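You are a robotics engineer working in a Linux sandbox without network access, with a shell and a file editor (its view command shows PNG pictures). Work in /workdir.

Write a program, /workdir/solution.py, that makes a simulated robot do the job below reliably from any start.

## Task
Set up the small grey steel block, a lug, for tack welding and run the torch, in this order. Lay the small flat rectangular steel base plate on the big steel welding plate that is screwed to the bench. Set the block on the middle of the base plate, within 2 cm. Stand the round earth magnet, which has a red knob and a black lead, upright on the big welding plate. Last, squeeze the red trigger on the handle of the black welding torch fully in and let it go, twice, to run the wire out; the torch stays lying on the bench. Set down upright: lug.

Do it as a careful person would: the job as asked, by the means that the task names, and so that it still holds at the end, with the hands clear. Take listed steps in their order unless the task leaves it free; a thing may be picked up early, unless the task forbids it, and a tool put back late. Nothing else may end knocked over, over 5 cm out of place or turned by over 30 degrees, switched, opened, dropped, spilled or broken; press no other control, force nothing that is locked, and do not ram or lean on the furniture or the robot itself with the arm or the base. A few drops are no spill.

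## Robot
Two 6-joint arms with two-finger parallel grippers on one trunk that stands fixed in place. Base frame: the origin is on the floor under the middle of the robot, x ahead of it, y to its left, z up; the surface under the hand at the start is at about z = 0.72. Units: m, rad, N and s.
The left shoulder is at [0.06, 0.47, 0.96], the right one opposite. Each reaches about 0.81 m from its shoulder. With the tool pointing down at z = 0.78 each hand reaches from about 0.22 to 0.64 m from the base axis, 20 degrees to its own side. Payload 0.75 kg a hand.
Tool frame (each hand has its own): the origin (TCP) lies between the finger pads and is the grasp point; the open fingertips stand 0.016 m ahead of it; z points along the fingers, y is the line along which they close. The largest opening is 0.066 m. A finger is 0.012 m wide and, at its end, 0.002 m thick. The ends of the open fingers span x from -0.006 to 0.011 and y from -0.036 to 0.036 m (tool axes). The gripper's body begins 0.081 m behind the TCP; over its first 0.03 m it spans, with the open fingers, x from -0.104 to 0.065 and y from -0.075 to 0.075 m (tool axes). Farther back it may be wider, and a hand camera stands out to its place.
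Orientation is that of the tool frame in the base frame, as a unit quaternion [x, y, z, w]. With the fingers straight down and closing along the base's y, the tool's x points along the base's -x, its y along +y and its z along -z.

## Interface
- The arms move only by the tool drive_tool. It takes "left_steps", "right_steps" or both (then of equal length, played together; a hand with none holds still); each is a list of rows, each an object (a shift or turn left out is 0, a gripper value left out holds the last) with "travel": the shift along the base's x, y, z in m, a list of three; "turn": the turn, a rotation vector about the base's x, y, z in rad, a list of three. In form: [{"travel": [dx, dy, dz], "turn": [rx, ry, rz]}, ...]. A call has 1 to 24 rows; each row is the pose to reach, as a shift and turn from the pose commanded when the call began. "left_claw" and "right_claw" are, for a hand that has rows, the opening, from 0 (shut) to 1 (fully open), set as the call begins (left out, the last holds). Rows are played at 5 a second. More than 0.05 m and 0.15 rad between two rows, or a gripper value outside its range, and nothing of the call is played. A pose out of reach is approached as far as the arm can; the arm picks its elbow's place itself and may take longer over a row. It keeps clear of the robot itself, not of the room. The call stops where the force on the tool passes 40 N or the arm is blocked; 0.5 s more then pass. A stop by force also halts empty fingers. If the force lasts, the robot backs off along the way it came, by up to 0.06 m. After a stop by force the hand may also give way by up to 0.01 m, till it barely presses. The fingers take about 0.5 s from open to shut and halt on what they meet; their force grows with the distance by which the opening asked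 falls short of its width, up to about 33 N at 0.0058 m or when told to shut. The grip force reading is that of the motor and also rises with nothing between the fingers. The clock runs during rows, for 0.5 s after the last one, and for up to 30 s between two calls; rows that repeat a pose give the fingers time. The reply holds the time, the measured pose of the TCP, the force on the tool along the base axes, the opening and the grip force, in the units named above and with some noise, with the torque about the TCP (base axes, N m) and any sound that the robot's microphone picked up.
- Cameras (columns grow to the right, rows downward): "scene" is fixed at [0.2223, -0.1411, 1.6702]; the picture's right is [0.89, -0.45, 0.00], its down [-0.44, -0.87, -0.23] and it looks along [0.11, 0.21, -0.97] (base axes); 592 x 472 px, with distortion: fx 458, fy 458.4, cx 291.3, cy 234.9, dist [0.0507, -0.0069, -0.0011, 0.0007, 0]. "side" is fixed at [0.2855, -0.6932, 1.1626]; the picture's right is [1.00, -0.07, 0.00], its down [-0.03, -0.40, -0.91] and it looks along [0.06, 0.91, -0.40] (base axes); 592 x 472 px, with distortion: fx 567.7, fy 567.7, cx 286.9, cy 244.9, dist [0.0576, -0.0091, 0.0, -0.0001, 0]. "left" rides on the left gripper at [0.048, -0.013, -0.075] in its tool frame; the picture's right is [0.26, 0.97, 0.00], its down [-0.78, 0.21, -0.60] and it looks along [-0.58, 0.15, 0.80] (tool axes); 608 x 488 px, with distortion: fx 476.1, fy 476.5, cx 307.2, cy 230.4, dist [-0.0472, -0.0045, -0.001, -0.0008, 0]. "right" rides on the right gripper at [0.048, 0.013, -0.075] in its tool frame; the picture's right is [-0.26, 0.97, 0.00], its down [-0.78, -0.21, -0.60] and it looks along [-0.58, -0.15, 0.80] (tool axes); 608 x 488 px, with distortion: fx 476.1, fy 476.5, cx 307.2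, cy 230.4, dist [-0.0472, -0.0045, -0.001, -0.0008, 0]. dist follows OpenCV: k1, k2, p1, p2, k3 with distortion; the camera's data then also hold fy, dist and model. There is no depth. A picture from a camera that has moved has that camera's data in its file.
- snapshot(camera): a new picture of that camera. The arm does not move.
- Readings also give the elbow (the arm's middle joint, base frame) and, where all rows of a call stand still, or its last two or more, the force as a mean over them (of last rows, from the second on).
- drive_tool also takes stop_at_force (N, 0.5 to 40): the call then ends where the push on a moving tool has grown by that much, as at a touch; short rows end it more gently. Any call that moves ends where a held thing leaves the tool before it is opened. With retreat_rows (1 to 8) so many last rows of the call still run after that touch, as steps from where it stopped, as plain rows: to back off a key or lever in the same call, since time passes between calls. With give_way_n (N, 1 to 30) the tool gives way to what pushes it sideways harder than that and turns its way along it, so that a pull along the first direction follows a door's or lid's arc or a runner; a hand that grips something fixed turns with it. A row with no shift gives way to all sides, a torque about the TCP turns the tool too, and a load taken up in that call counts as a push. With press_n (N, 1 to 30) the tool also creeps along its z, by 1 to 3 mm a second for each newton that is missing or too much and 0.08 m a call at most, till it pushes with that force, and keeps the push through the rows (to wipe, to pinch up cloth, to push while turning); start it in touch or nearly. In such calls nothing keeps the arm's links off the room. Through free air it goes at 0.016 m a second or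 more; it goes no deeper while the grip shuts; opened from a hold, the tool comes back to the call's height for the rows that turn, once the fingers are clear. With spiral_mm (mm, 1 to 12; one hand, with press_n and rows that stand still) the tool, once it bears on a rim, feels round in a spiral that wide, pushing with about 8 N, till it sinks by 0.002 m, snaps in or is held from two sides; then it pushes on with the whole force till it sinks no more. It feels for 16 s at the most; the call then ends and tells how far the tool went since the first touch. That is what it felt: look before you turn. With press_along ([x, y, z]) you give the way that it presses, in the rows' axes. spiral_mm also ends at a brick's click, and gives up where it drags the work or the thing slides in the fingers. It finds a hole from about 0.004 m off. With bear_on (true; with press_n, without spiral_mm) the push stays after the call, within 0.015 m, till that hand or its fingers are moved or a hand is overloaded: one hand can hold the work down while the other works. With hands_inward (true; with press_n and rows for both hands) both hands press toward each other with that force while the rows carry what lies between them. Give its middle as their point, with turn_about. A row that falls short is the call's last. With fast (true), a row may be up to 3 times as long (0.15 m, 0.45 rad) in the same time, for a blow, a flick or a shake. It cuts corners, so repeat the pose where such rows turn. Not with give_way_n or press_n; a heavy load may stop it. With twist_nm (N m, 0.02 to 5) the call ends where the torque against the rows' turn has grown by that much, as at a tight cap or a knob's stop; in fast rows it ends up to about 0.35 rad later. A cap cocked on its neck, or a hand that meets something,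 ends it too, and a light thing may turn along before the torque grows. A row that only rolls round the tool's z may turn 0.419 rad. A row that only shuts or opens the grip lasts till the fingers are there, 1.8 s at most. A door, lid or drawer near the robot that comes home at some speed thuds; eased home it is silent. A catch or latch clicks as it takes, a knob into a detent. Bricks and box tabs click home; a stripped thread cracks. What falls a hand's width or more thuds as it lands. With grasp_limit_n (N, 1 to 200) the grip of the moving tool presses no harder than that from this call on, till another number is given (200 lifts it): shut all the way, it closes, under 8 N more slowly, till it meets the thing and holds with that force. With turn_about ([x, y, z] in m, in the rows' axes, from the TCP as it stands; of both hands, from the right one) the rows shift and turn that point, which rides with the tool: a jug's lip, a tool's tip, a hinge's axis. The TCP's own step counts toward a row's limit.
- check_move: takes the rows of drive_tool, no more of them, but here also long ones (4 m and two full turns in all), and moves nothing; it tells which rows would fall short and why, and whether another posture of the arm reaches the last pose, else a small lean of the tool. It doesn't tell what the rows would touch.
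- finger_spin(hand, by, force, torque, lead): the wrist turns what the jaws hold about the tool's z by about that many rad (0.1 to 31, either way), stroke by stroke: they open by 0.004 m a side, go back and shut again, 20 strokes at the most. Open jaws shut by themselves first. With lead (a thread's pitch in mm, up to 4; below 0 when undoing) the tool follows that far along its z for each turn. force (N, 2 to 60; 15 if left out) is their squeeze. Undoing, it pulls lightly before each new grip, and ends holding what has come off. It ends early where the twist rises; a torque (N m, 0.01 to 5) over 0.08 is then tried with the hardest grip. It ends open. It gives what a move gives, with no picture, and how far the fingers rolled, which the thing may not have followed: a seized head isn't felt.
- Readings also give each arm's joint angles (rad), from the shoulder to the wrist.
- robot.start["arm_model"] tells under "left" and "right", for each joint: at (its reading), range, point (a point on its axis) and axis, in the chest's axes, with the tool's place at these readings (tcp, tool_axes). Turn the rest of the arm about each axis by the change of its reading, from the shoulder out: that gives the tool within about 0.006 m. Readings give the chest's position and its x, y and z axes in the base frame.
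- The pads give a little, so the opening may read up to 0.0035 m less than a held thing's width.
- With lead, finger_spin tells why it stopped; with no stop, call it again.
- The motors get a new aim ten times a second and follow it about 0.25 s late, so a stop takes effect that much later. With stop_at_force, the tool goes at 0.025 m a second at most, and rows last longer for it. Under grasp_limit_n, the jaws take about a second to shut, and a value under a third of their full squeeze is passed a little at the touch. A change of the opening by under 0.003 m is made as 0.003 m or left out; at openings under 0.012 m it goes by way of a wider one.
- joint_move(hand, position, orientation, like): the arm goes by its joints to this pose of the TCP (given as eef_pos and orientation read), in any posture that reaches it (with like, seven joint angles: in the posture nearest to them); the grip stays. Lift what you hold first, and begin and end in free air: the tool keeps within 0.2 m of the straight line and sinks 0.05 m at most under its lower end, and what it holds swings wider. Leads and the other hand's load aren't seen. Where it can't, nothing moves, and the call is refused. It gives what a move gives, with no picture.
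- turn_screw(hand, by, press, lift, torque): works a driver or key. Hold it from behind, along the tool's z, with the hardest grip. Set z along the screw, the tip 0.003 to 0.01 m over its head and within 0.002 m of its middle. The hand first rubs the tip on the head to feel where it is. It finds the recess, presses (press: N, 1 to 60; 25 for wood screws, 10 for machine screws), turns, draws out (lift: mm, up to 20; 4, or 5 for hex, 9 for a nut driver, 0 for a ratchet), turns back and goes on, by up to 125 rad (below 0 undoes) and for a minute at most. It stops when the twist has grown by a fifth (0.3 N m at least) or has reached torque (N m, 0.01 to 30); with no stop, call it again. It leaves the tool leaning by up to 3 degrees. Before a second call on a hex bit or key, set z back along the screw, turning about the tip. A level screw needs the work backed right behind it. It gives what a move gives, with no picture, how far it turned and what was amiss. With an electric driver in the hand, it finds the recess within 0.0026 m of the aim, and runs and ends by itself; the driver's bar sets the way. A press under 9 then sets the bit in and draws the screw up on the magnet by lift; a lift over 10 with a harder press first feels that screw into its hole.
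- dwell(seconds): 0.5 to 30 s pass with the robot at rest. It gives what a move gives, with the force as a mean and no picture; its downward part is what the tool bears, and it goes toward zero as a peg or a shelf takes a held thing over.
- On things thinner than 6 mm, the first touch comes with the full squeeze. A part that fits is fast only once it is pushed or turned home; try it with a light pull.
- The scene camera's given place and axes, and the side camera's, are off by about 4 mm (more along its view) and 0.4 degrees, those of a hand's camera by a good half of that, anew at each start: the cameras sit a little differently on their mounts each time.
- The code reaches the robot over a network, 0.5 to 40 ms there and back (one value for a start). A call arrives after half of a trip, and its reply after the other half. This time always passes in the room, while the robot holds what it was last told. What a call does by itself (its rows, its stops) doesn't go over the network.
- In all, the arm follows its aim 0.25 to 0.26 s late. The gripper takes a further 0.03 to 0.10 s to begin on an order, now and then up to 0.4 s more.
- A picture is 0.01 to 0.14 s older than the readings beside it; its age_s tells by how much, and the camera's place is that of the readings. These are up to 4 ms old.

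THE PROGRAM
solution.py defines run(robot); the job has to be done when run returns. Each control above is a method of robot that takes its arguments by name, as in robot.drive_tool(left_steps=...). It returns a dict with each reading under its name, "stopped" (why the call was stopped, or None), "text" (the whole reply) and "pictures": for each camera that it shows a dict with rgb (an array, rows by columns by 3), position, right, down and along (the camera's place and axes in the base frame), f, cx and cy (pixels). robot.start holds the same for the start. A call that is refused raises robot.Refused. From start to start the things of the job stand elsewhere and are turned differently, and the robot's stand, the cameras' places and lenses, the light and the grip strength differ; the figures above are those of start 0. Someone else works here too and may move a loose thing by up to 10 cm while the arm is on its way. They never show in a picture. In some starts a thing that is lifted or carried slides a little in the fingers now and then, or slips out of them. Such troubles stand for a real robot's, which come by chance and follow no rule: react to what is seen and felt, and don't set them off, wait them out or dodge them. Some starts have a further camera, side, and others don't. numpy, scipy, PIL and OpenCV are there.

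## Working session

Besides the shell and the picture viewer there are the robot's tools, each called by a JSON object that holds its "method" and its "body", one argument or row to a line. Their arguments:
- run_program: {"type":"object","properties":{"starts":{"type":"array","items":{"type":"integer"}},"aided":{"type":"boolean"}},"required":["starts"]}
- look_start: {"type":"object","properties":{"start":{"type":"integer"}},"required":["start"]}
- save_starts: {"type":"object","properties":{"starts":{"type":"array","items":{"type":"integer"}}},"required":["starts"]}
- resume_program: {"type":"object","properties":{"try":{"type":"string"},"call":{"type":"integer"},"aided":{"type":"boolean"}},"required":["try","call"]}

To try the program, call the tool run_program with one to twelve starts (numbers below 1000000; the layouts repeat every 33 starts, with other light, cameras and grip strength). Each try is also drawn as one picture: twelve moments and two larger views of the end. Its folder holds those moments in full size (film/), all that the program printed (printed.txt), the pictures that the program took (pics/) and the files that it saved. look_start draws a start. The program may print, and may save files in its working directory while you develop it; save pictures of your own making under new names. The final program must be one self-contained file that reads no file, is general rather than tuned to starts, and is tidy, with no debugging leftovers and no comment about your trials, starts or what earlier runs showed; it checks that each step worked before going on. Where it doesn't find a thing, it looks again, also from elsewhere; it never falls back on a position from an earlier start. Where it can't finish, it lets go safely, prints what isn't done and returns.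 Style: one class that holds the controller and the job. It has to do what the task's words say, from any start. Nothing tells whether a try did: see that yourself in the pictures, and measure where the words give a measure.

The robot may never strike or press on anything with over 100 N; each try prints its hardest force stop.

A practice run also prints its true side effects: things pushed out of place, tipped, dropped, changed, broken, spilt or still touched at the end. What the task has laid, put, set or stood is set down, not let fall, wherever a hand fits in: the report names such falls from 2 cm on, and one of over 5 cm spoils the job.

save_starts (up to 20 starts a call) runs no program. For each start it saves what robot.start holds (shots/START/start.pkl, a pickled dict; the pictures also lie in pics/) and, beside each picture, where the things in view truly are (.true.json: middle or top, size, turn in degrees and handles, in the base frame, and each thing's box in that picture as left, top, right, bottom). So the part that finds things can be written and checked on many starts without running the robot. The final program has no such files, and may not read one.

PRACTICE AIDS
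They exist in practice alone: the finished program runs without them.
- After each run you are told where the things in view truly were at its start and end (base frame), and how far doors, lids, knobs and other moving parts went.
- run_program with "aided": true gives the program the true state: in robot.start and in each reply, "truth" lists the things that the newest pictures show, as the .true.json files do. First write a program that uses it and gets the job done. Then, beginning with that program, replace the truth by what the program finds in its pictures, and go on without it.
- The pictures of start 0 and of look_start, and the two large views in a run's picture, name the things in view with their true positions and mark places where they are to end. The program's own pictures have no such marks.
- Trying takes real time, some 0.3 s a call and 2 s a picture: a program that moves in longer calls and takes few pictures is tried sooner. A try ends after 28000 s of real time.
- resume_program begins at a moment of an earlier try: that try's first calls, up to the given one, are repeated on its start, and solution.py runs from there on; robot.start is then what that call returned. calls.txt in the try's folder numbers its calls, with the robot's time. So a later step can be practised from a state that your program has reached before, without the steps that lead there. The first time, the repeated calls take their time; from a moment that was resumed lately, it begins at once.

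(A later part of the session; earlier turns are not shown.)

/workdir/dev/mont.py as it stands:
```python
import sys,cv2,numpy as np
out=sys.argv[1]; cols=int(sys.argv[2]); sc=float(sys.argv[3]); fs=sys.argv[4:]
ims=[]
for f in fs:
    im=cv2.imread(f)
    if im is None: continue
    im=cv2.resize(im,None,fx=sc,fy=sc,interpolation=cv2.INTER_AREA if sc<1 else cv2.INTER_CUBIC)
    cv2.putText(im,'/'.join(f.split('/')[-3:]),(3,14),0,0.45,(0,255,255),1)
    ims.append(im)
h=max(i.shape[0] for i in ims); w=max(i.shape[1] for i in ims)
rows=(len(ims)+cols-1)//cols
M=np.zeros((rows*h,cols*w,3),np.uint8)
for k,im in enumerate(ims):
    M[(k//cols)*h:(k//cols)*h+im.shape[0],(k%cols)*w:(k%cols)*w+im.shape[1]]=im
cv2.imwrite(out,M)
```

View /workdir/view/b.png

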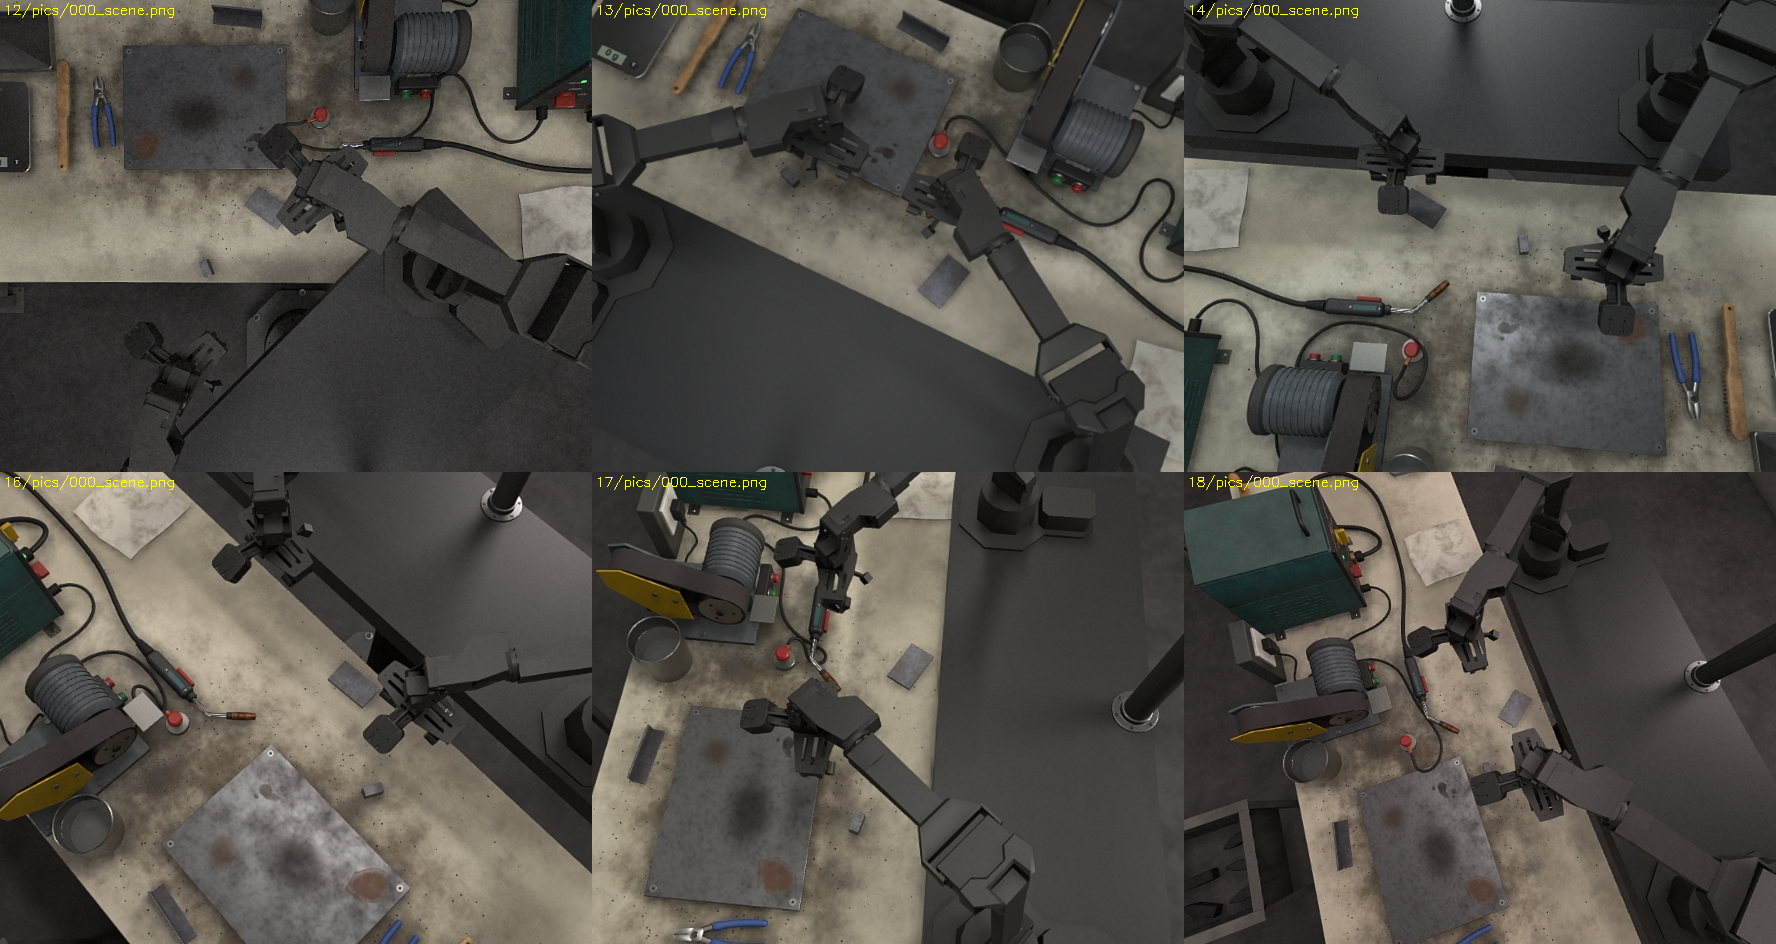

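View /workdir/view/c.png

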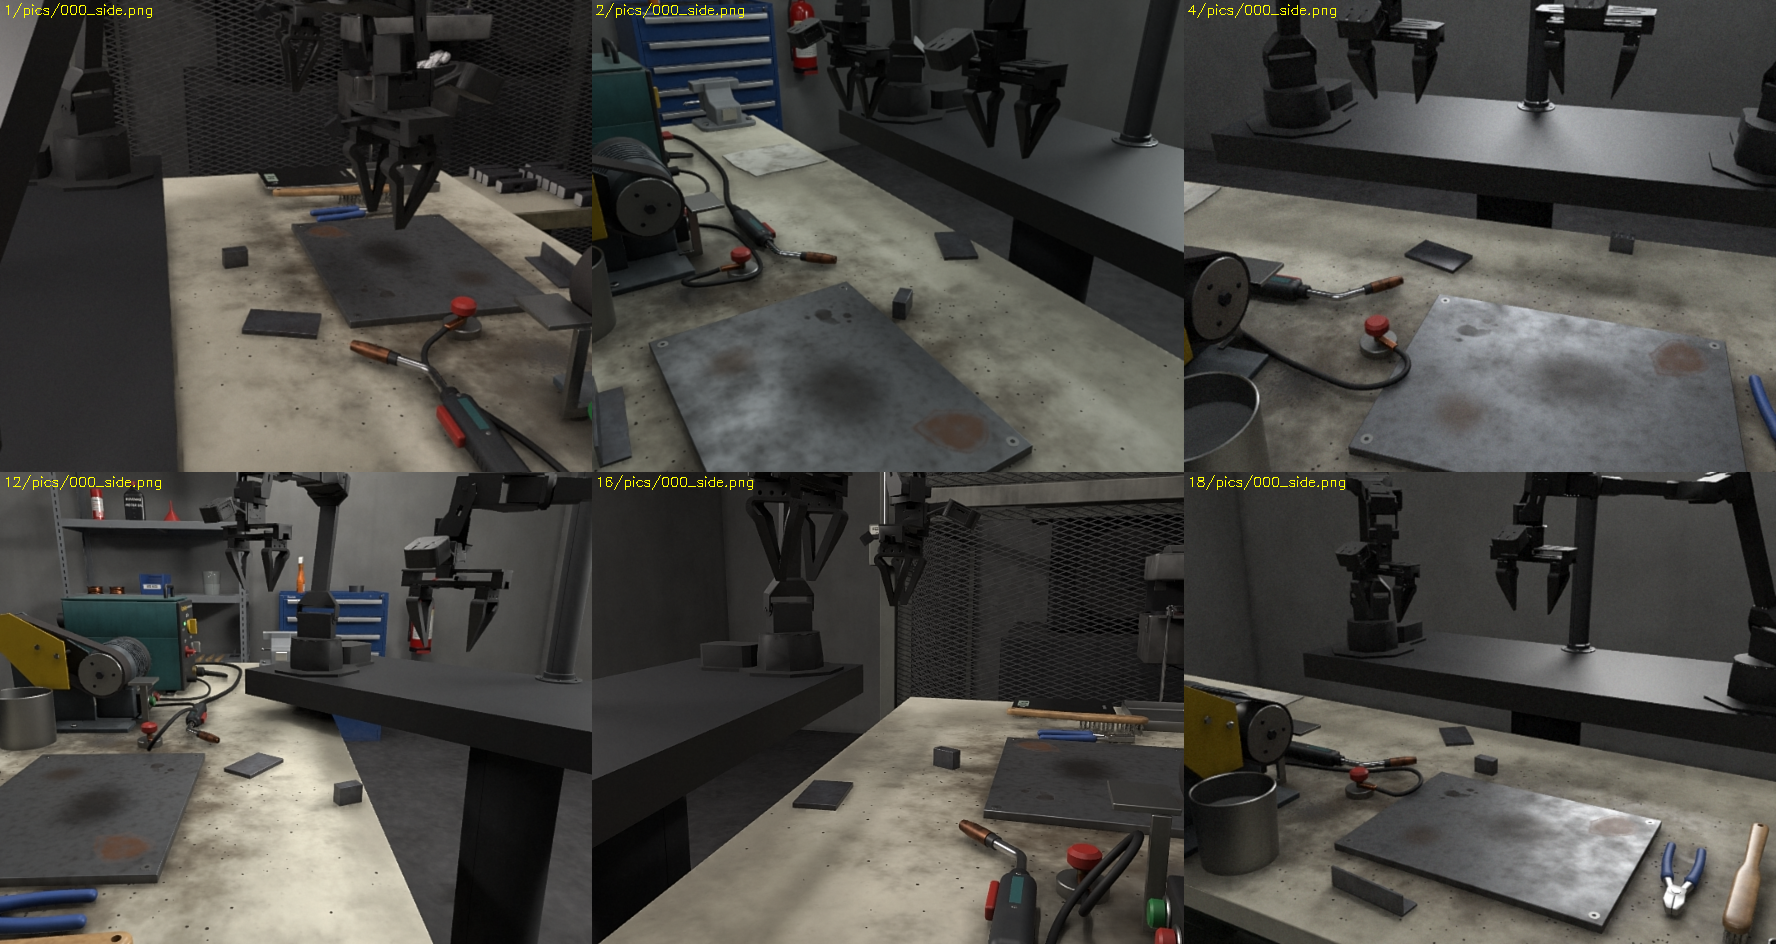

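{"method": "save_starts", "body": {
  "starts": [20,21,22,23,24,25,26,27,28,29,30,31,32,33,34,45,66,78,100,1000]
}}

```text
shots/20: start.pkl, pics/000_scene.true.json, pics/000_right.true.json, pics/000_left.true.json, pics/000_side.true.json
shots/21: start.pkl, pics/000_scene.true.json, pics/000_right.true.json, pics/000_left.true.json, pics/000_side.true.json
shots/22: start.pkl, pics/000_scene.true.json, pics/000_right.true.json, pics/000_left.true.json, pics/000_side.true.json
shots/23: start.pkl, pics/000_scene.true.json, pics/000_right.true.json, pics/000_left.true.json, pics/000_side.true.json
shots/24: start.pkl, pics/000_scene.true.json, pics/000_right.true.json, pics/000_left.true.json, pics/000_side.true.json
shots/25: start.pkl, pics/000_scene.true.json, pics/000_right.true.json, pics/000_left.true.json, pics/000_side.true.json
shots/26: start.pkl, pics/000_scene.true.json, pics/000_right.true.json, pics/000_left.true.json, pics/000_side.true.json
shots/27: start.pkl, pics/000_scene.true.json, pics/000_right.true.json, pics/000_left.true.json, pics/000_side.true.json
shots/28: start.pkl, pics/000_scene.true.json, pics/000_right.true.json, pics/000_left.true.json, pics/000_side.true.json
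shots/29: start.pkl, pics/000_scene.true.json, pics/000_right.true.json, pics/000_left.true.json, pics/000_side.true.json
shots/30: start.pkl, pics/000_scene.true.json, pics/000_right.true.json, pics/000_left.true.json, pics/000_side.true.json
shots/31: start.pkl, pics/000_scene.true.json, pics/000_right.true.json, pics/000_left.true.json, pics/000_side.true.json
shots/32: start.pkl, pics/000_scene.true.json, pics/000_right.true.json, pics/000_left.true.json, pics/000_side.true.json
shots/33: start.pkl, pics/000_scene.true.json, pics/000_right.true.json, pics/000_left.true.json, pics/000_side.true.json
shots/34: start.pkl, pics/000_scene.true.json, pics/000_right.true.json, pics/000_left.true.json, pics/000_side.true.json
shots/45: start.pkl, pics/000_scene.true.json, pics/000_right.true.json, pics/000_left.true.json, pics/000_side.true.json
shots/66: start.pkl, pics/000_scene.true.json, pics/000_right.true.json, pics/000_left.true.json, pics/000_side.true.json
shots/78: start.pkl, pics/000_scene.true.json, pics/000_right.true.json, pics/000_left.true.json, pics/000_side.true.json
shots/100: start.pkl, pics/000_scene.true.json, pics/000_right.true.json, pics/000_left.true.json, pics/000_side.true.json
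shots/1000: start.pkl, pics/000_scene.true.json, pics/000_right.true.json, pics/000_left.true.json, pics/000_side.true.json
```

```bash
cd /workdir; cat > dev/summ2.py <<'E'
import pickle,json,sys,glob,os,numpy as np
for i in sorted(int(os.path.basename(p)) for p in glob.glob('shots/*')):
    s=pickle.load(open(f'shots/{i}/start.pkl','rb'))
    T={}
    for f in glob.glob(f'shots/{i}/pics/*.true.json'):
        for t in json.load(open(f))['things']: T[t['name']]=t
    def g(n):
        t=T.get(n)
        if not t: return '-'
        c=t.get('centre',t.get('top'))
        return f"({c[0]:.2f},{c[1]:5.2f}) {t.get('yaw',0):4.0f}"
    def d(n):
        t=T.get(n); c=np.array(t.get('centre',t.get('top')))[:2]
        return f"{np.linalg.norm(c-[.06,.47]):.2f}/{np.linalg.norm(c-[.06,-.47]):.2f}"
    print(f'{i:4d}',len(s['pictures']),'W',g('welding plate'),d('welding plate'),'B',g('steel base plate'),d('steel base plate'),'L',g('steel lug'),d('steel lug'),'M',g('earth magnet'),d('earth magnet'),'T',g('torch trigger'),d('torch trigger'), T['steel lug']['size'],T['steel lug']['centre'][2])
E
python3 dev/summ2.py; python3 dev/mont.py view/a.png 3 1 shots/{0,33,66,12,45,78}/pics/000_scene.png
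```

```text
   0 4 W (0.55, 0.24)  -90 0.54/0.86 B (0.29, 0.04)   98 0.49/0.56 L (0.31, 0.27)  147 0.32/0.78 M (0.58,-0.09)   29 0.77/0.64 T (0.44,-0.21)    0 0.78/0.47 [0.04, 0.02, 0.03] 0.735
   1 4 W (0.55, 0.24)  -90 0.54/0.86 B (0.32, 0.06)  -20 0.49/0.59 L (0.28, 0.28)    7 0.30/0.78 M (0.55,-0.01) -150 0.68/0.67 T (0.44,-0.21)    0 0.78/0.47 [0.04, 0.02, 0.03] 0.735
   2 4 W (0.65, 0.24)  -90 0.63/0.92 B (0.27, 0.01)   63 0.51/0.53 L (0.47, 0.14) -140 0.53/0.73 M (0.64,-0.10)  -10 0.81/0.69 T (0.54,-0.21)    0 0.83/0.55 [0.04, 0.02, 0.03] 0.735
   3 4 W (0.55, 0.29)  -90 0.52/0.90 B (0.25,-0.03)  -63 0.54/0.48 L (0.39, 0.28)  132 0.38/0.82 M (0.57, 0.05)  -34 0.66/0.72 T (0.44,-0.16)    0 0.73/0.50 [0.04, 0.02, 0.03] 0.735
   4 4 W (0.60, 0.19)  -90 0.61/0.85 B (0.34,-0.06)   73 0.60/0.50 L (0.23, 0.23)  -94 0.29/0.72 M (0.59,-0.06)   64 0.75/0.67 T (0.49,-0.26)    0 0.85/0.48 [0.04, 0.02, 0.03] 0.735
   5 4 W (0.55, 0.29)  -90 0.52/0.90 B (0.31, 0.06)   89 0.48/0.58 L (0.28, 0.39)  -39 0.24/0.89 M (0.54, 0.04)   -4 0.65/0.70 T (0.44,-0.16)    0 0.74/0.50 [0.04, 0.02, 0.03] 0.735
   6 4 W (0.55, 0.24)  -90 0.54/0.86 B (0.30, 0.03)  116 0.50/0.56 L (0.29, 0.27)  158 0.31/0.77 M (0.58,-0.01)  -68 0.71/0.69 T (0.44,-0.21)    0 0.78/0.47 [0.04, 0.02, 0.03] 0.735
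   7 4 W (0.55, 0.19)  -90 0.56/0.82 B (0.26, 0.03) -131 0.49/0.54 L (0.31, 0.25)   87 0.33/0.76 M (0.57,-0.14)  -33 0.79/0.61 T (0.44,-0.26)    0 0.82/0.44 [0.04, 0.02, 0.03] 0.735
   8 4 W (0.55, 0.19)  -90 0.56/0.82 B (0.26,-0.13)  137 0.63/0.39 L (0.29, 0.23)   99 0.33/0.74 M (0.57,-0.15) -119 0.80/0.61 T (0.44,-0.26)    0 0.82/0.44 [0.04, 0.02, 0.03] 0.735
   9 4 W (0.60, 0.19)  -90 0.61/0.85 B (0.27, 0.01)   13 0.50/0.53 L (0.34, 0.10)  -52 0.46/0.64 M (0.58,-0.10)  114 0.77/0.64 T (0.49,-0.26)    0 0.85/0.48 [0.04, 0.02, 0.03] 0.735
  10 4 W (0.55, 0.24)  -90 0.54/0.86 B (0.30,-0.05)  -40 0.57/0.49 L (0.34, 0.27)  -39 0.35/0.79 M (0.56,-0.02)  -47 0.70/0.68 T (0.44,-0.21)    0 0.78/0.47 [0.04, 0.02, 0.03] 0.735
  11 4 W (0.60, 0.19)  -90 0.61/0.85 B (0.23,-0.08) -101 0.57/0.43 L (0.36, 0.13) -167 0.45/0.67 M (0.58,-0.05)  135 0.74/0.67 T (0.49,-0.26)    0 0.85/0.48 [0.04, 0.02, 0.03] 0.735
  12 4 W (0.70,-0.36) -135 1.05/0.65 B (0.42,-0.31)    9 0.86/0.39 L (0.42,-0.10)  157 0.67/0.51 M (0.48,-0.55)   61 1.11/0.43 T (0.31,-0.60)    0 1.10/0.28 [0.04, 0.02, 0.03] 0.735
  13 4 W (0.55, 0.24)  -90 0.54/0.86 B (0.28,-0.13)  -15 0.64/0.41 L (0.34, 0.26) -109 0.35/0.79 M (0.55, 0.01)    6 0.68/0.68 T (0.44,-0.21)    0 0.78/0.47 [0.04, 0.02, 0.03] 0.735
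  14 4 W (0.60, 0.29)  -90 0.57/0.93 B (0.27,-0.06)   62 0.57/0.46 L (0.35, 0.18) -171 0.41/0.71 M (0.60,-0.05)  -21 0.75/0.68 T (0.49,-0.16)    0 0.76/0.54 [0.04, 0.02, 0.03] 0.735
  15 4 W (0.55, 0.29)  -90 0.52/0.90 B (0.26, 0.17)   80 0.36/0.67 L (0.35, 0.36)  -87 0.31/0.88 M (0.56,-0.04)   30 0.71/0.66 T (0.44,-0.16)    0 0.73/0.50 [0.04, 0.02, 0.03] 0.735
  16 4 W (0.65, 0.24)  -90 0.63/0.92 B (0.29, 0.05)  -86 0.47/0.57 L (0.43, 0.25)  153 0.43/0.80 M (0.62,-0.14)  -90 0.83/0.65 T (0.54,-0.21)    0 0.83/0.55 [0.04, 0.02, 0.03] 0.735
  17 4 W (0.55, 0.24)  -90 0.54/0.86 B (0.24,-0.12)   61 0.61/0.40 L (0.32, 0.25) -107 0.34/0.77 M (0.53,-0.11)  -97 0.74/0.59 T (0.44,-0.21)    0 0.78/0.47 [0.04, 0.02, 0.03] 0.735
  18 4 W (0.60, 0.19)  -90 0.61/0.85 B (0.26,-0.10) -140 0.61/0.42 L (0.40, 0.04)   85 0.55/0.61 M (0.59,-0.10)   92 0.78/0.65 T (0.49,-0.26)    0 0.85/0.48 [0.04, 0.02, 0.03] 0.735
  19 4 W (0.55, 0.19)  -90 0.56/0.82 B (0.24,-0.03)   30 0.53/0.48 L (0.27, 0.08) -100 0.44/0.59 M (0.54,-0.07) -149 0.72/0.62 T (0.44,-0.26)    0 0.82/0.44 [0.04, 0.02, 0.03] 0.735
  20 4 W (0.65, 0.24)  -90 0.63/0.92 B (0.28, 0.04)   33 0.49/0.55 L (0.27, 0.30)  -46 0.27/0.80 M (0.64,-0.10)  175 0.82/0.69 T (0.54,-0.21)    0 0.83/0.55 [0.04, 0.02, 0.03] 0.735
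  21 4 W (0.55, 0.29)  -90 0.52/0.90 B (0.24, 0.15)   18 0.37/0.65 L (0.34, 0.28)   69 0.33/0.80 M (0.55, 0.05)  -10 0.65/0.71 T (0.44,-0.16)    0 0.73/0.50 [0.04, 0.02, 0.03] 0.735
  22 4 W (0.55, 0.19)  -90 0.56/0.82 B (0.24, 0.05)  -77 0.45/0.55 L (0.27, 0.17)   88 0.37/0.67 M (0.58,-0.14)  -49 0.80/0.62 T (0.44,-0.26)    0 0.82/0.44 [0.04, 0.02, 0.03] 0.735
  23 4 W (0.60, 0.19)  -90 0.61/0.85 B (0.27,-0.08)   12 0.59/0.44 L (0.23, 0.26)  -37 0.27/0.75 M (0.60,-0.13) -117 0.81/0.64 T (0.49,-0.26)    0 0.85/0.48 [0.04, 0.02, 0.03] 0.735
  24 4 W (0.55, 0.24)  -90 0.54/0.86 B (0.35, 0.09)   48 0.48/0.63 L (0.37, 0.26) -128 0.38/0.79 M (0.57,-0.02) -170 0.71/0.68 T (0.44,-0.21)    0 0.78/0.47 [0.04, 0.02, 0.03] 0.735
  25 4 W (0.60, 0.19)  -90 0.61/0.85 B (0.40,-0.01)  -22 0.58/0.57 L (0.25, 0.07)  -49 0.45/0.57 M (0.60,-0.06)   21 0.76/0.68 T (0.49,-0.26)    0 0.85/0.48 [0.04, 0.02, 0.03] 0.735
  26 4 W (0.60, 0.19)  -90 0.61/0.85 B (0.26,-0.10)  103 0.60/0.42 L (0.29, 0.25)  138 0.32/0.75 M (0.60,-0.09)  142 0.78/0.66 T (0.49,-0.26)    0 0.85/0.48 [0.04, 0.02, 0.03] 0.735
  27 4 W (0.60, 0.19)  -90 0.61/0.85 B (0.23, 0.04)    7 0.46/0.54 L (0.24, 0.26)   19 0.27/0.75 M (0.60,-0.10)  -86 0.79/0.65 T (0.49,-0.26)    0 0.85/0.48 [0.04, 0.02, 0.03] 0.735
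  28 4 W (0.63,-0.22) -135 0.89/0.62 B (0.29,-0.09) -112 0.60/0.45 L (0.54,-0.00)  -25 0.67/0.67 M (0.43,-0.44) -178 0.99/0.37 T (0.24,-0.46)    0 0.95/0.18 [0.04, 0.02, 0.03] 0.735
  29 4 W (0.60, 0.29)  -90 0.57/0.93 B (0.25, 0.06)   97 0.45/0.56 L (0.25, 0.19) -171 0.34/0.69 M (0.59, 0.02)  121 0.69/0.72 T (0.49,-0.16)    0 0.76/0.54 [0.04, 0.02, 0.03] 0.735
  30 4 W (0.60, 0.19)  -90 0.61/0.85 B (0.22, 0.07)   96 0.43/0.56 L (0.43, 0.10)   -8 0.53/0.68 M (0.60,-0.08)  170 0.77/0.66 T (0.49,-0.26)    0 0.85/0.48 [0.04, 0.02, 0.03] 0.735
  31 4 W (0.60, 0.24)  -90 0.59/0.89 B (0.37, 0.07)  116 0.51/0.62 L (0.33, 0.19)   17 0.39/0.71 M (0.58,-0.10)   72 0.77/0.64 T (0.49,-0.21)    0 0.80/0.51 [0.04, 0.02, 0.03] 0.735
  32 4 W (0.60, 0.19)  -90 0.61/0.85 B (0.35, 0.02)   41 0.53/0.57 L (0.43, 0.22)   29 0.44/0.78 M (0.58,-0.08)  -93 0.76/0.65 T (0.49,-0.26)    0 0.85/0.48 [0.04, 0.02, 0.03] 0.735
  33 4 W (0.55, 0.24)  -90 0.54/0.86 B (0.29, 0.04)   98 0.49/0.56 L (0.31, 0.27)  147 0.32/0.78 M (0.58,-0.09)   29 0.77/0.64 T (0.44,-0.21)    0 0.78/0.47 [0.04, 0.02, 0.03] 0.735
  34 4 W (0.55, 0.24)  -90 0.54/0.86 B (0.32, 0.06)  -20 0.49/0.59 L (0.28, 0.28)    7 0.30/0.78 M (0.55,-0.01) -150 0.68/0.67 T (0.44,-0.21)    0 0.78/0.47 [0.04, 0.02, 0.03] 0.735
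  45 4 W (0.70,-0.36) -135 1.05/0.65 B (0.42,-0.31)    9 0.86/0.39 L (0.42,-0.10)  157 0.67/0.51 M (0.48,-0.55)   61 1.11/0.43 T (0.31,-0.60)    0 1.10/0.28 [0.04, 0.02, 0.03] 0.735
  66 4 W (0.55, 0.24)  -90 0.54/0.86 B (0.29, 0.04)   98 0.49/0.56 L (0.31, 0.27)  147 0.32/0.78 M (0.58,-0.09)   29 0.77/0.64 T (0.44,-0.21)    0 0.78/0.47 [0.04, 0.02, 0.03] 0.735
  78 4 W (0.70,-0.36) -135 1.05/0.65 B (0.42,-0.31)    9 0.86/0.39 L (0.42,-0.10)  157 0.67/0.51 M (0.48,-0.55)   61 1.11/0.43 T (0.31,-0.60)    0 1.10/0.28 [0.04, 0.02, 0.03] 0.735
 100 4 W (0.55, 0.24)  -90 0.54/0.86 B (0.32, 0.06)  -20 0.49/0.59 L (0.28, 0.28)    7 0.30/0.78 M (0.55,-0.01) -150 0.68/0.67 T (0.44,-0.21)    0 0.78/0.47 [0.04, 0.02, 0.03] 0.735
1000 4 W (0.55, 0.24)  -90 0.54/0.86 B (0.30,-0.05)  -40 0.57/0.49 L (0.34, 0.27)  -39 0.35/0.79 M (0.56,-0.02)  -47 0.70/0.68 T (0.44,-0.21)    0 0.78/0.47 [0.04, 0.02, 0.03] 0.735
```

View /workdir/view/a.png

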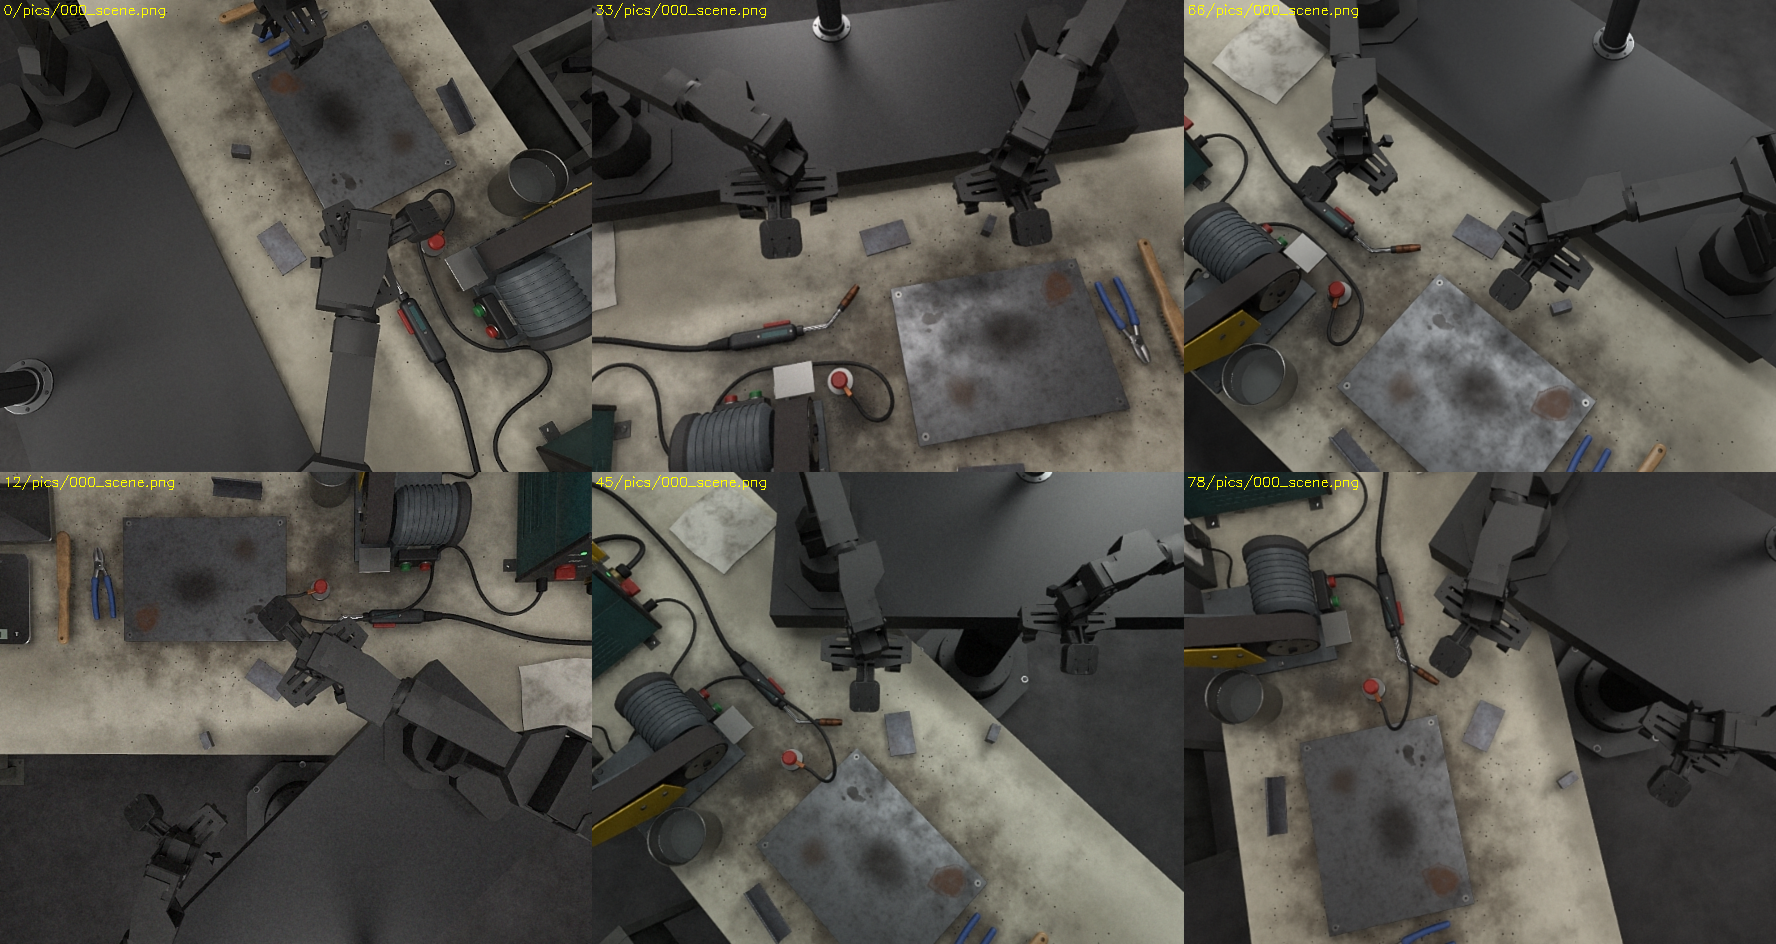

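```bash
cd /workdir; cat > solution.py <<'E'
import numpy as np, pickle, time
from scipy.spatial.transform import Rotation as Rot
LOG=[]
def run(robot):
    st={'r':robot.start}
    def pose(h):
        r=st['r']; return np.array(r[h+'_eef_pos']), Rot.from_quat(r[h+'_orientation'])
    def go(h,p,R,hold=2,**kw):
        p0,R0=pose(h)
        d=np.array(p)-p0; w=(R*R0.inv()).as_rotvec()
        n=int(max(1,np.ceil(np.linalg.norm(d)/0.035),np.ceil(np.linalg.norm(w)/0.12)))
        n=min(n,22)
        rows=[{'travel':(d*k/n).tolist(),'turn':(w*k/n).tolist()} for k in list(range(1,n+1))+[n]*hold]
        t=time.time()
        r=robot.drive_tool(**{h+'_steps':rows},**kw); st['r']=r
        p1,R1=pose(h)
        print(h,'err mm',np.round((p1-p)*1000,1),'deg',np.round(np.degrees((R1*R.inv()).as_rotvec()),2),'F',r[h+'_contact_force'],r['stopped'],list(r.get('pictures',{})),round(time.time()-t,2),r['clock'])
        return r
    def snap(c,h):
        r=robot.snapshot(camera=c)
        LOG.append(dict(cam=c,r=r,state={k:v for k,v in st['r'].items() if k!='pictures'}))
        return r
    def down(yaw,lean=0):
        return Rot.from_euler('z',yaw,degrees=True)*Rot.from_euler('y',-lean,degrees=True)*Rot.from_quat([0,1,0,0])
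    print([m for m in dir(robot) if not m.startswith('_')])
    r=go('right',[0.33,-0.35,1.0],down(0))
    print(r['text']); print(r.keys())
    r=snap('scene','left'); print(r['text']); print(r.keys())
    print(robot.check_move(left_steps=[{'travel':[0.4,0,-0.2]},{'travel':[-0.25,-0.2,-0.26]}]))
    for p,yaw,lean in [([0.36,0.24,1.0],0,0),([0.40,0.24,0.92],0,0),([0.45,0.24,0.85],0,0),([0.45,0.24,0.80],0,0),([0.45,0.243,0.80],0,0),([0.45,0.24,0.80],0,0),([0.55,0.15,0.85],0,0),([0.55,0.15,0.85],60,0),([0.55,0.15,0.85],120,0),([0.55,0.30,0.85],-60,0),([0.55,0.30,0.85],-130,0),([0.24,0.04,0.85],0,0),([0.292,0.04,0.77],-82,0),([0.308,0.267,0.80],-33,0)]:
        go('left',p,down(yaw,lean)); go('left',p,down(yaw,lean)); snap('left','left')
    snap('side','left')
    pickle.dump(LOG,open('log.pkl','wb'))
E
```

```text
(no output)
```

{"method": "run_program", "body": {
  "starts": [0],
  "aided": true
}}

```text
start 0: the program ran to its end; ended at 46 s after 46 calls; force stops 0; side effects: none; picture: runs/003_start0/film.png
truly, at the start (base frame, m): steel base plate middle [0.292, 0.04, 0.724], turned 98.0 degrees; welding plate top [0.55, 0.24, 0.732], turned -90.0 degrees; steel lug middle [0.308, 0.267, 0.735], turned 147.0 degrees; steel base plate top top [0.292, 0.04, 0.728], turned 98.0 degrees; earth magnet middle [0.577, -0.094, 0.743], turned 29.0 degrees; torch trigger middle [0.444, -0.207, 0.735], slid to -0.0 (shut 0.0, open 0.005); welding torch middle [0.435, -0.186, 0.735], turned -90.0 degrees; drive wheel middle [0.65, -0.165, 0.85], turned to 0.0 degrees (shut 0.0, open 360.0); bench grinder start button middle [0.572, -0.249, 0.765], slid to -0.0 (shut 0.0, open 0.005); pliers middle [0.552, 0.477, 0.728], turned 5.0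 degrees; earth lead middle [0.565, -0.267, 0.736]; bench grinder stop button middle [0.572, -0.293, 0.765], slid to -0.0 (shut 0.0, open 0.005); wire brush middle [0.535, 0.565, 0.74], turned 0.0 degrees
truly, at the end (base frame, m): steel base plate middle [0.292, 0.04, 0.724], turned 98.0 degrees; welding plate top [0.55, 0.24, 0.732], turned -90.0 degrees; steel lug middle [0.308, 0.267, 0.735], turned 147.0 degrees; steel base plate top top [0.292, 0.04, 0.728], turned 98.0 degrees; earth magnet middle [0.577, -0.094, 0.743], turned 29.0 degrees; torch trigger middle [0.444, -0.207, 0.735], slid to -0.0 (shut 0.0, open 0.005); pliers middle [0.552, 0.477, 0.728], turned 5.0 degrees; welder power switch middle [0.529, -0.556, 0.841], turned to 90.0 degrees (shut 0.0, open 90.0); welding torch middle [0.435, -0.186, 0.735], turned -90.0 degrees; bench grinder stop button middle [0.572, -0.293, 0.765], slid to -0.0 (shut 0.0, open 0.005); bench grinder start button middle [0.572, -0.249, 0.765], slid to -0.0 (shut 0.0, open 0.005); earth lead middle [0.565, -0.267, 0.736]; trigger mode switch middle [0.528, -0.664, 0.841], turned to 0.0 degrees (shut 0.0, open 90.0); wire brush middle [0.535, 0.565, 0.74], turned 0.0 degrees; drive wheel middle [0.65, -0.165, 0.85], turned to 0.0 degrees (shut 0.0, open 360.0); white rag middle [0.258, -0.632, 0.723], its own corners [[0.146, -0.541, 0.725], [0.165, -0.737, 0.723], [0.362, -0.72, 0.723], [0.344, -0.524, 0.724]], 100% lying open
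truly, parts that move: torch trigger slides from 0 (shut) to 5 (open) mm: -0 at the start, -0 to -0 on the way, -0 at the end; drive wheel turns from 0 (shut) to 360 (open) degrees: 0 at the start, 0 to 0 on the way, 0 at the end; bench grinder start button slides from 0 (shut) to 5 (open) mm: -0 at the start, -0 to -0 on the way, -0 at the end; bench grinder stop button slides from 0 (shut) to 5 (open) mm: -0 at the start, -0 to -0 on the way, -0 at the end; welder power switch turns from 0 (shut) to 90 (open) degrees: 90 at the start, 90 to 90 on the way, 90 at the end; trigger mode switch turns from 0 (shut) to 90 (open) degrees: 0 at the start, 0 to 0 on the way, 0 at the end
one [] 0.84 4.1
left err mm [-0.1 -0.5  0.1] deg [0.   0.   0.11] F [14.6, -9.4, 3.2] None [] 0.62 5.3
left err mm [-3.5  0.  12.1] deg [-1.15 -1.37  0.  ] F [-1.2, -0.4, 5.4] None [] 0.85 6.8
left err mm [-2.5  2.3 -4.1] deg [0.11 0.46 0.  ] F [-14.3, 8.4, -2.4] None [] 0.67 7.9
left err mm [-2.  -0.1  0. ] deg [0.11 0.46 0.  ] F [-13.8, 7.6, 1.7] None [] 0.86 9.5
left err mm [0.9 0.5 0.4] deg [ 0.34 -0.11 -0.11] F [-11.8, 5.6, 1.8] None [] 0.6 10.6
left err mm [ 3.7 -2.1  3.7] deg [-0.57 -1.03 -0.11] F [3.2, -2.4, 5.6] None [] 0.8 11.9
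left err mm [ 0.2  0.  -0.9] deg [ 0.    0.   -0.11] F [-0.9, -0.9, 3.6] None [] 0.58 13.1
left err mm [-0.4 -0.5 -2.1] deg [0.11 0.34 0.  ] F [5.1, -4.2, 2.4] None [] 0.6 14.2
left err mm [-2.2  1.5 -4.3] deg [0.34 0.46 0.  ] F [9.0, -5.3, 1.2] None [] 0.61 15.3
left err mm [-2.2  4.2 -3.4] deg [0.34 0.69 0.11] F [-9.5, 7.7, -2.7] None [] 0.64 16.5
left err mm [-1.  -0.3 -1.1] deg [0.11 0.23 0.11] F [-4.1, 2.9, -2.2] None [] 0.61 17.6
left err mm [ 4.  -1.7  4.9] deg [-0.46 -0.8   0.11] F [-29.5, 19.7, -3.1] None [] 1.03 19.5
left err mm [ 0.3 -0.3 -4. ] deg [ 0.   -0.11  0.  ] F [15.5, -9.8, 5.1] None [] 0.92 20.7
left err mm [ 0.6 -0.3  3.2] deg [ 0.81  0.2  -0.1 ] F [-28.5, 20.0, -2.1] None [] 1.39 23.4
left err mm [-1.4  0.2 -8.8] deg [ 0.74  0.56 -0.1 ] F [19.7, -13.0, 3.0] None [] 0.61 24.5
left err mm [0.2 0.2 2.4] deg [ 1.73 -0.21 -0.26] F [-22.9, 15.4, -3.3] None [] 1.43 27.3
left err mm [ -2.8  -0.4 -12.1] deg [0.95 0.51 0.25] F [29.3, -20.4, -1.7] None [] 0.88 28.4
left err mm [  -1.2 -128.3  -13. ] deg [  -0.94    2.21 -156.71] F [31.4, -19.7, -1.2] None [] 0.89 29.8
left err mm [  -0.8 -128.1  -13.1] deg [  -0.61    1.83 -156.46] F [29.9, -19.6, -2.9] None [] 0.53 30.5
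left err mm [  -0.4 -125.4  -13. ] deg [  0.27   1.52 -86.25] F [19.2, -12.8, -3.4] None [] 0.52 31.2
left err mm [   1.  -123.4  -12.7] deg [-1.000e-02  1.520e+00 -8.574e+01] F [26.9, -16.6, -2.6] None [] 0.57 32.0
left err mm [4.6 3.  9.4] deg [2.18 4.01 0.57] F [6.3, -12.5, -4.4] None [] 2.83 37.2
left err mm [ 0.  -0.5  1.1] deg [ 0.    0.34 -0.57] F [7.3, -18.3, -3.4] None [] 0.99 38.3
left err mm [-2.9 -0.2 14. ] deg [-0.67  2.55  0.69] F [-8.5, 14.1, 3.6] None [] 2.11 41.6
left err mm [2.5 0.7 1.1] deg [ 0.05  0.41 -0.38] F [-5.6, 9.3, 4.4] None [] 0.78 42.8
left err mm [-3.1 -2.9 -5.6] deg [ 1.12  0.15 -0.35] F [9.9, -9.7, -7.1] None [] 1.78 45.3
left err mm [ 0.5  0.2 -0.3] deg [-0.07 -0.22  0.37] F [9.3, -8.1, -7.7] None [] 0.69 46.4
```

```bash
cd /workdir; ls runs/003_start0 runs/003_start0/pics | head -80; head -60 runs/003_start0/printed.txt | cut -c1-700; head -12 runs/003_start0/calls.txt | cut -c1-200
```

```text
runs/003_start0:
calls.txt
film
film.png
log.pkl
pics
printed.txt
solution.py

runs/003_start0/pics:
000_left.json
000_left.png
000_right.json
000_right.png
000_scene.json
000_scene.png
000_side.json
000_side.png
002_scene.json
002_scene.png
006_left.json
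006_left.png
010_left.json
010_left.png
013_left.json
013_left.png
017_left.json
017_left.png
020_left.json
020_left.png
023_left.json
023_left.png
027_left.json
027_left.png
030_left.json
030_left.png
034_left.json
034_left.png
037_left.json
037_left.png
040_left.json
040_left.png
044_left.json
044_left.png
048_left.json
048_left.png
051_left.json
051_left.png
052_side.json
052_side.png
['Refused', 'start']
right err mm [3.4 3.3 2.5] deg [ 0.34  0.46 -0.11] F [14.2, 7.2, 1.0] None [] 1.37 2.6
clock: 2.6
left_eef_pos: [0.4303, 0.2823, 1.002]
left_orientation: [0.001, 1.0, 0.002, -0.005]
left_contact_force: [-4.9, 1.5, -3.3]
left_mean force: [-5.16, 2.38, -3.15]
left_ft_torque: [-0.11, -0.25, -0.01]
left_width: 0.066
left_grip_force: 0.1
left_joint angles: [0.469, 0.208, 0.0, 1.496, 0.002, 1.45, 0.466]
left_elbow: [0.1673, 0.416, 1.2409]
right_eef_pos: [0.3334, -0.3467, 1.0025]
right_orientation: [0.001, 1.0, 0.003, -0.004]
right_contact_force: [14.2, 7.2, 1.0]
right_mean force: [13.99, 7.16, 1.46]
right_ft_torque: [0.05, -0.45, 0.01]
right_width: 0.066
right_grip_force: 0.1
right_joint angles: [0.417, -0.169, 0.0, 1.953, 0.009, 1.365, 0.417]
right_elbow: [0.0671, -0.4669, 1.2659]
right joints allow a turn about the tool's z of: [2.618, -3.316]
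chest position: [-0.0001, 0.0001, 0.9601]
chest axes: [[1.0, 0.0, 0.0], [0.0, 1.0, 0.0], [0.0, 0.0, 1.0]]
dict_keys(['stopped', 'text', 'clock', 'left_eef_pos', 'left_orientation', 'left_contact_force', 'left_mean force', 'left_ft_torque', 'left_width', 'left_grip_force', 'left_joint angles', 'left_elbow', 'right_eef_pos', 'right_orientation', 'right_contact_force', 'right_mean force', 'right_ft_torque', 'right_width', 'right_grip_force', 'right_joint angles', 'right_elbow', "right joints allow a turn about the tool's z of", 'chest position', 'chest axes', 'truth', 'pictures'])
taken
dict_keys(['stopped', 'text', 'taken', 'truth', 'pictures'])
{'stopped': None, 'text': 'left hand would fall short: row 1, 2 (row 1: the arm is stretched; short by 0.239 m and 0.0 rad; no clear posture reaches the last pose from here)', 'left hand would fall short': 'row 1, 2 (row 1: the arm is stretched; short by 0.239 m and 0.0 rad; no clear posture reaches the last pose from here)', 'truth': [{'name': 'steel base plate', 'centre': [0.292, 0.04, 0.724], 'size': [0.1, 0.06, 0.008], 'yaw': 98.0, 'tilt': 0, 'foot_top_z': [0.72, 0.728]}, {'name': 'welding plate', 'top': [0.55, 0.24, 0.732], 'size': [0.32, 0.24], 'yaw': -90.0}, {'name': 'steel lug', 'centre': [0.308, 0.267, 0.735], 'size': [0.04, 0.02, 0.03], 'yaw': 147.0, 'tilt': 0, 'foot_top_z': [0.72,
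left err mm [ 2.8 -0.6 -5.8] deg [0.8  0.57 0.  ] F [14.6, -11.7, 3.0] None [] 0.84 4.1
left err mm [-0.1 -0.5  0.1] deg [0.   0.   0.11] F [14.6, -9.4, 3.2] None [] 0.62 5.3
left err mm [-3.5  0.  12.1] deg [-1.15 -1.37  0.  ] F [-1.2, -0.4, 5.4] None [] 0.85 6.8
left err mm [-2.5  2.3 -4.1] deg [0.11 0.46 0.  ] F [-14.3, 8.4, -2.4] None [] 0.67 7.9
left err mm [-2.  -0.1  0. ] deg [0.11 0.46 0.  ] F [-13.8, 7.6, 1.7] None [] 0.86 9.5
left err mm [0.9 0.5 0.4] deg [ 0.34 -0.11 -0.11] F [-11.8, 5.6, 1.8] None [] 0.6 10.6
left err mm [ 3.7 -2.1  3.7] deg [-0.57 -1.03 -0.11] F [3.2, -2.4, 5.6] None [] 0.8 11.9
left err mm [ 0.2  0.  -0.9] deg [ 0.    0.   -0.11] F [-0.9, -0.9, 3.6] None [] 0.58 13.1
left err mm [-0.4 -0.5 -2.1] deg [0.11 0.34 0.  ] F [5.1, -4.2, 2.4] None [] 0.6 14.2
left err mm [-2.2  1.5 -4.3] deg [0.34 0.46 0.  ] F [9.0, -5.3, 1.2] None [] 0.61 15.3
left err mm [-2.2  4.2 -3.4] deg [0.34 0.69 0.11] F [-9.5, 7.7, -2.7] None [] 0.64 16.5
left err mm [-1.  -0.3 -1.1] deg [0.11 0.23 0.11] F [-4.1, 2.9, -2.2] None [] 0.61 17.6
left err mm [ 4.  -1.7  4.9] deg [-0.46 -0.8   0.11] F [-29.5, 19.7, -3.1] None [] 1.03 19.5
left err mm [ 0.3 -0.3 -4. ] deg [ 0.   -0.11  0.  ] F [15.5, -9.8, 5.1] None [] 0.92 20.7
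left err mm [ 0.6 -0.3  3.2] deg [ 0.81  0.2  -0.1 ] F [-28.5, 20.0, -2.1] None [] 1.39 23.4
left err mm [-1.4  0.2 -8.8] deg [ 0.74  0.56 -0.1 ] F [19.7, -13.0, 3.0] None [] 0.61 24.5
left err mm [0.2 0.2 2.4] deg [ 1.73 -0.21 -0.26] F [-22.9, 15.4, -3.3] None [] 1.43 27.3
left err mm [ -2.8  -0.4 -12.1] deg [0.95 0.51 0.25] F [29.3, -20.4, -1.7] None [] 0.88 28.4
left err mm [  -1.2 -128.3  -13. ] deg [  -0.94    2.21 -156.71] F [31.4, -19.7, -1.2] None [] 0.89 29.8
left err mm [  -0.8 -128.1  -13.1] deg [  -0.61    1.83 -156.46] F [29.9, -19.6, -2.9] None [] 0.53 30.5
left err mm [  -0.4 -125.4  -13. ] deg [  0.27   1.52 -86.25] F [19.2, -12.8, -3.4] None [] 0.52 31.2
left err mm [   1.  -123.4  -12.7] deg [-1.000e-02  1.520e+00 -8.574e+01] F [26.9, -16.6, -2.6] None [] 0.57 32.0
left err mm [4.6 3.  9.4] deg [2.18 4.01 0.57] F [6.3, -12.5, -4.4] None [] 2.83 37.2
left err mm [ 0.  -0.5  1.1] deg [ 0.    0.34 -0.57] F [7.3, -18.3, -3.4] None [] 0.99 38.3
left err mm [-2.9 -0.2 14. ] deg [-0.67  2.55  0.69] F [-8.5, 14.1, 3.6] None [] 2.11 41.6
left err mm [2.5 0.7 1.1] deg [ 0.05  0.41 -0.38] F [-5.6, 9.3, 4.4] None [] 0.78 42.8
left err mm [-3.1 -2.9 -5.6] deg [ 1.12  0.15 -0.35] F [9.9, -9.7, -7.1] None [] 1.78 45.3
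left err mm [ 0.5  0.2 -0.3] deg [-0.07 -0.22  0.37] F [9.3, -8.1, -7.7] None [] 0.69 46.4
1 2.6 s drive_tool
2 2.6 s snapshot
3 2.6 s check_move
4 4.1 s drive_tool
5 5.3 s drive_tool
6 5.3 s snapshot
7 6.8 s drive_tool
8 7.9 s drive_tool
9 7.9 s snapshot
10 9.5 s drive_tool
11 10.6 s drive_tool
12 10.6 s snapshot
```

```bash
cd /workdir; python3 dev/mont.py view/a.png 3 1 runs/003_start0/pics/{006,010,013,044,048,051}_left.png
```

```text
(no output)
```

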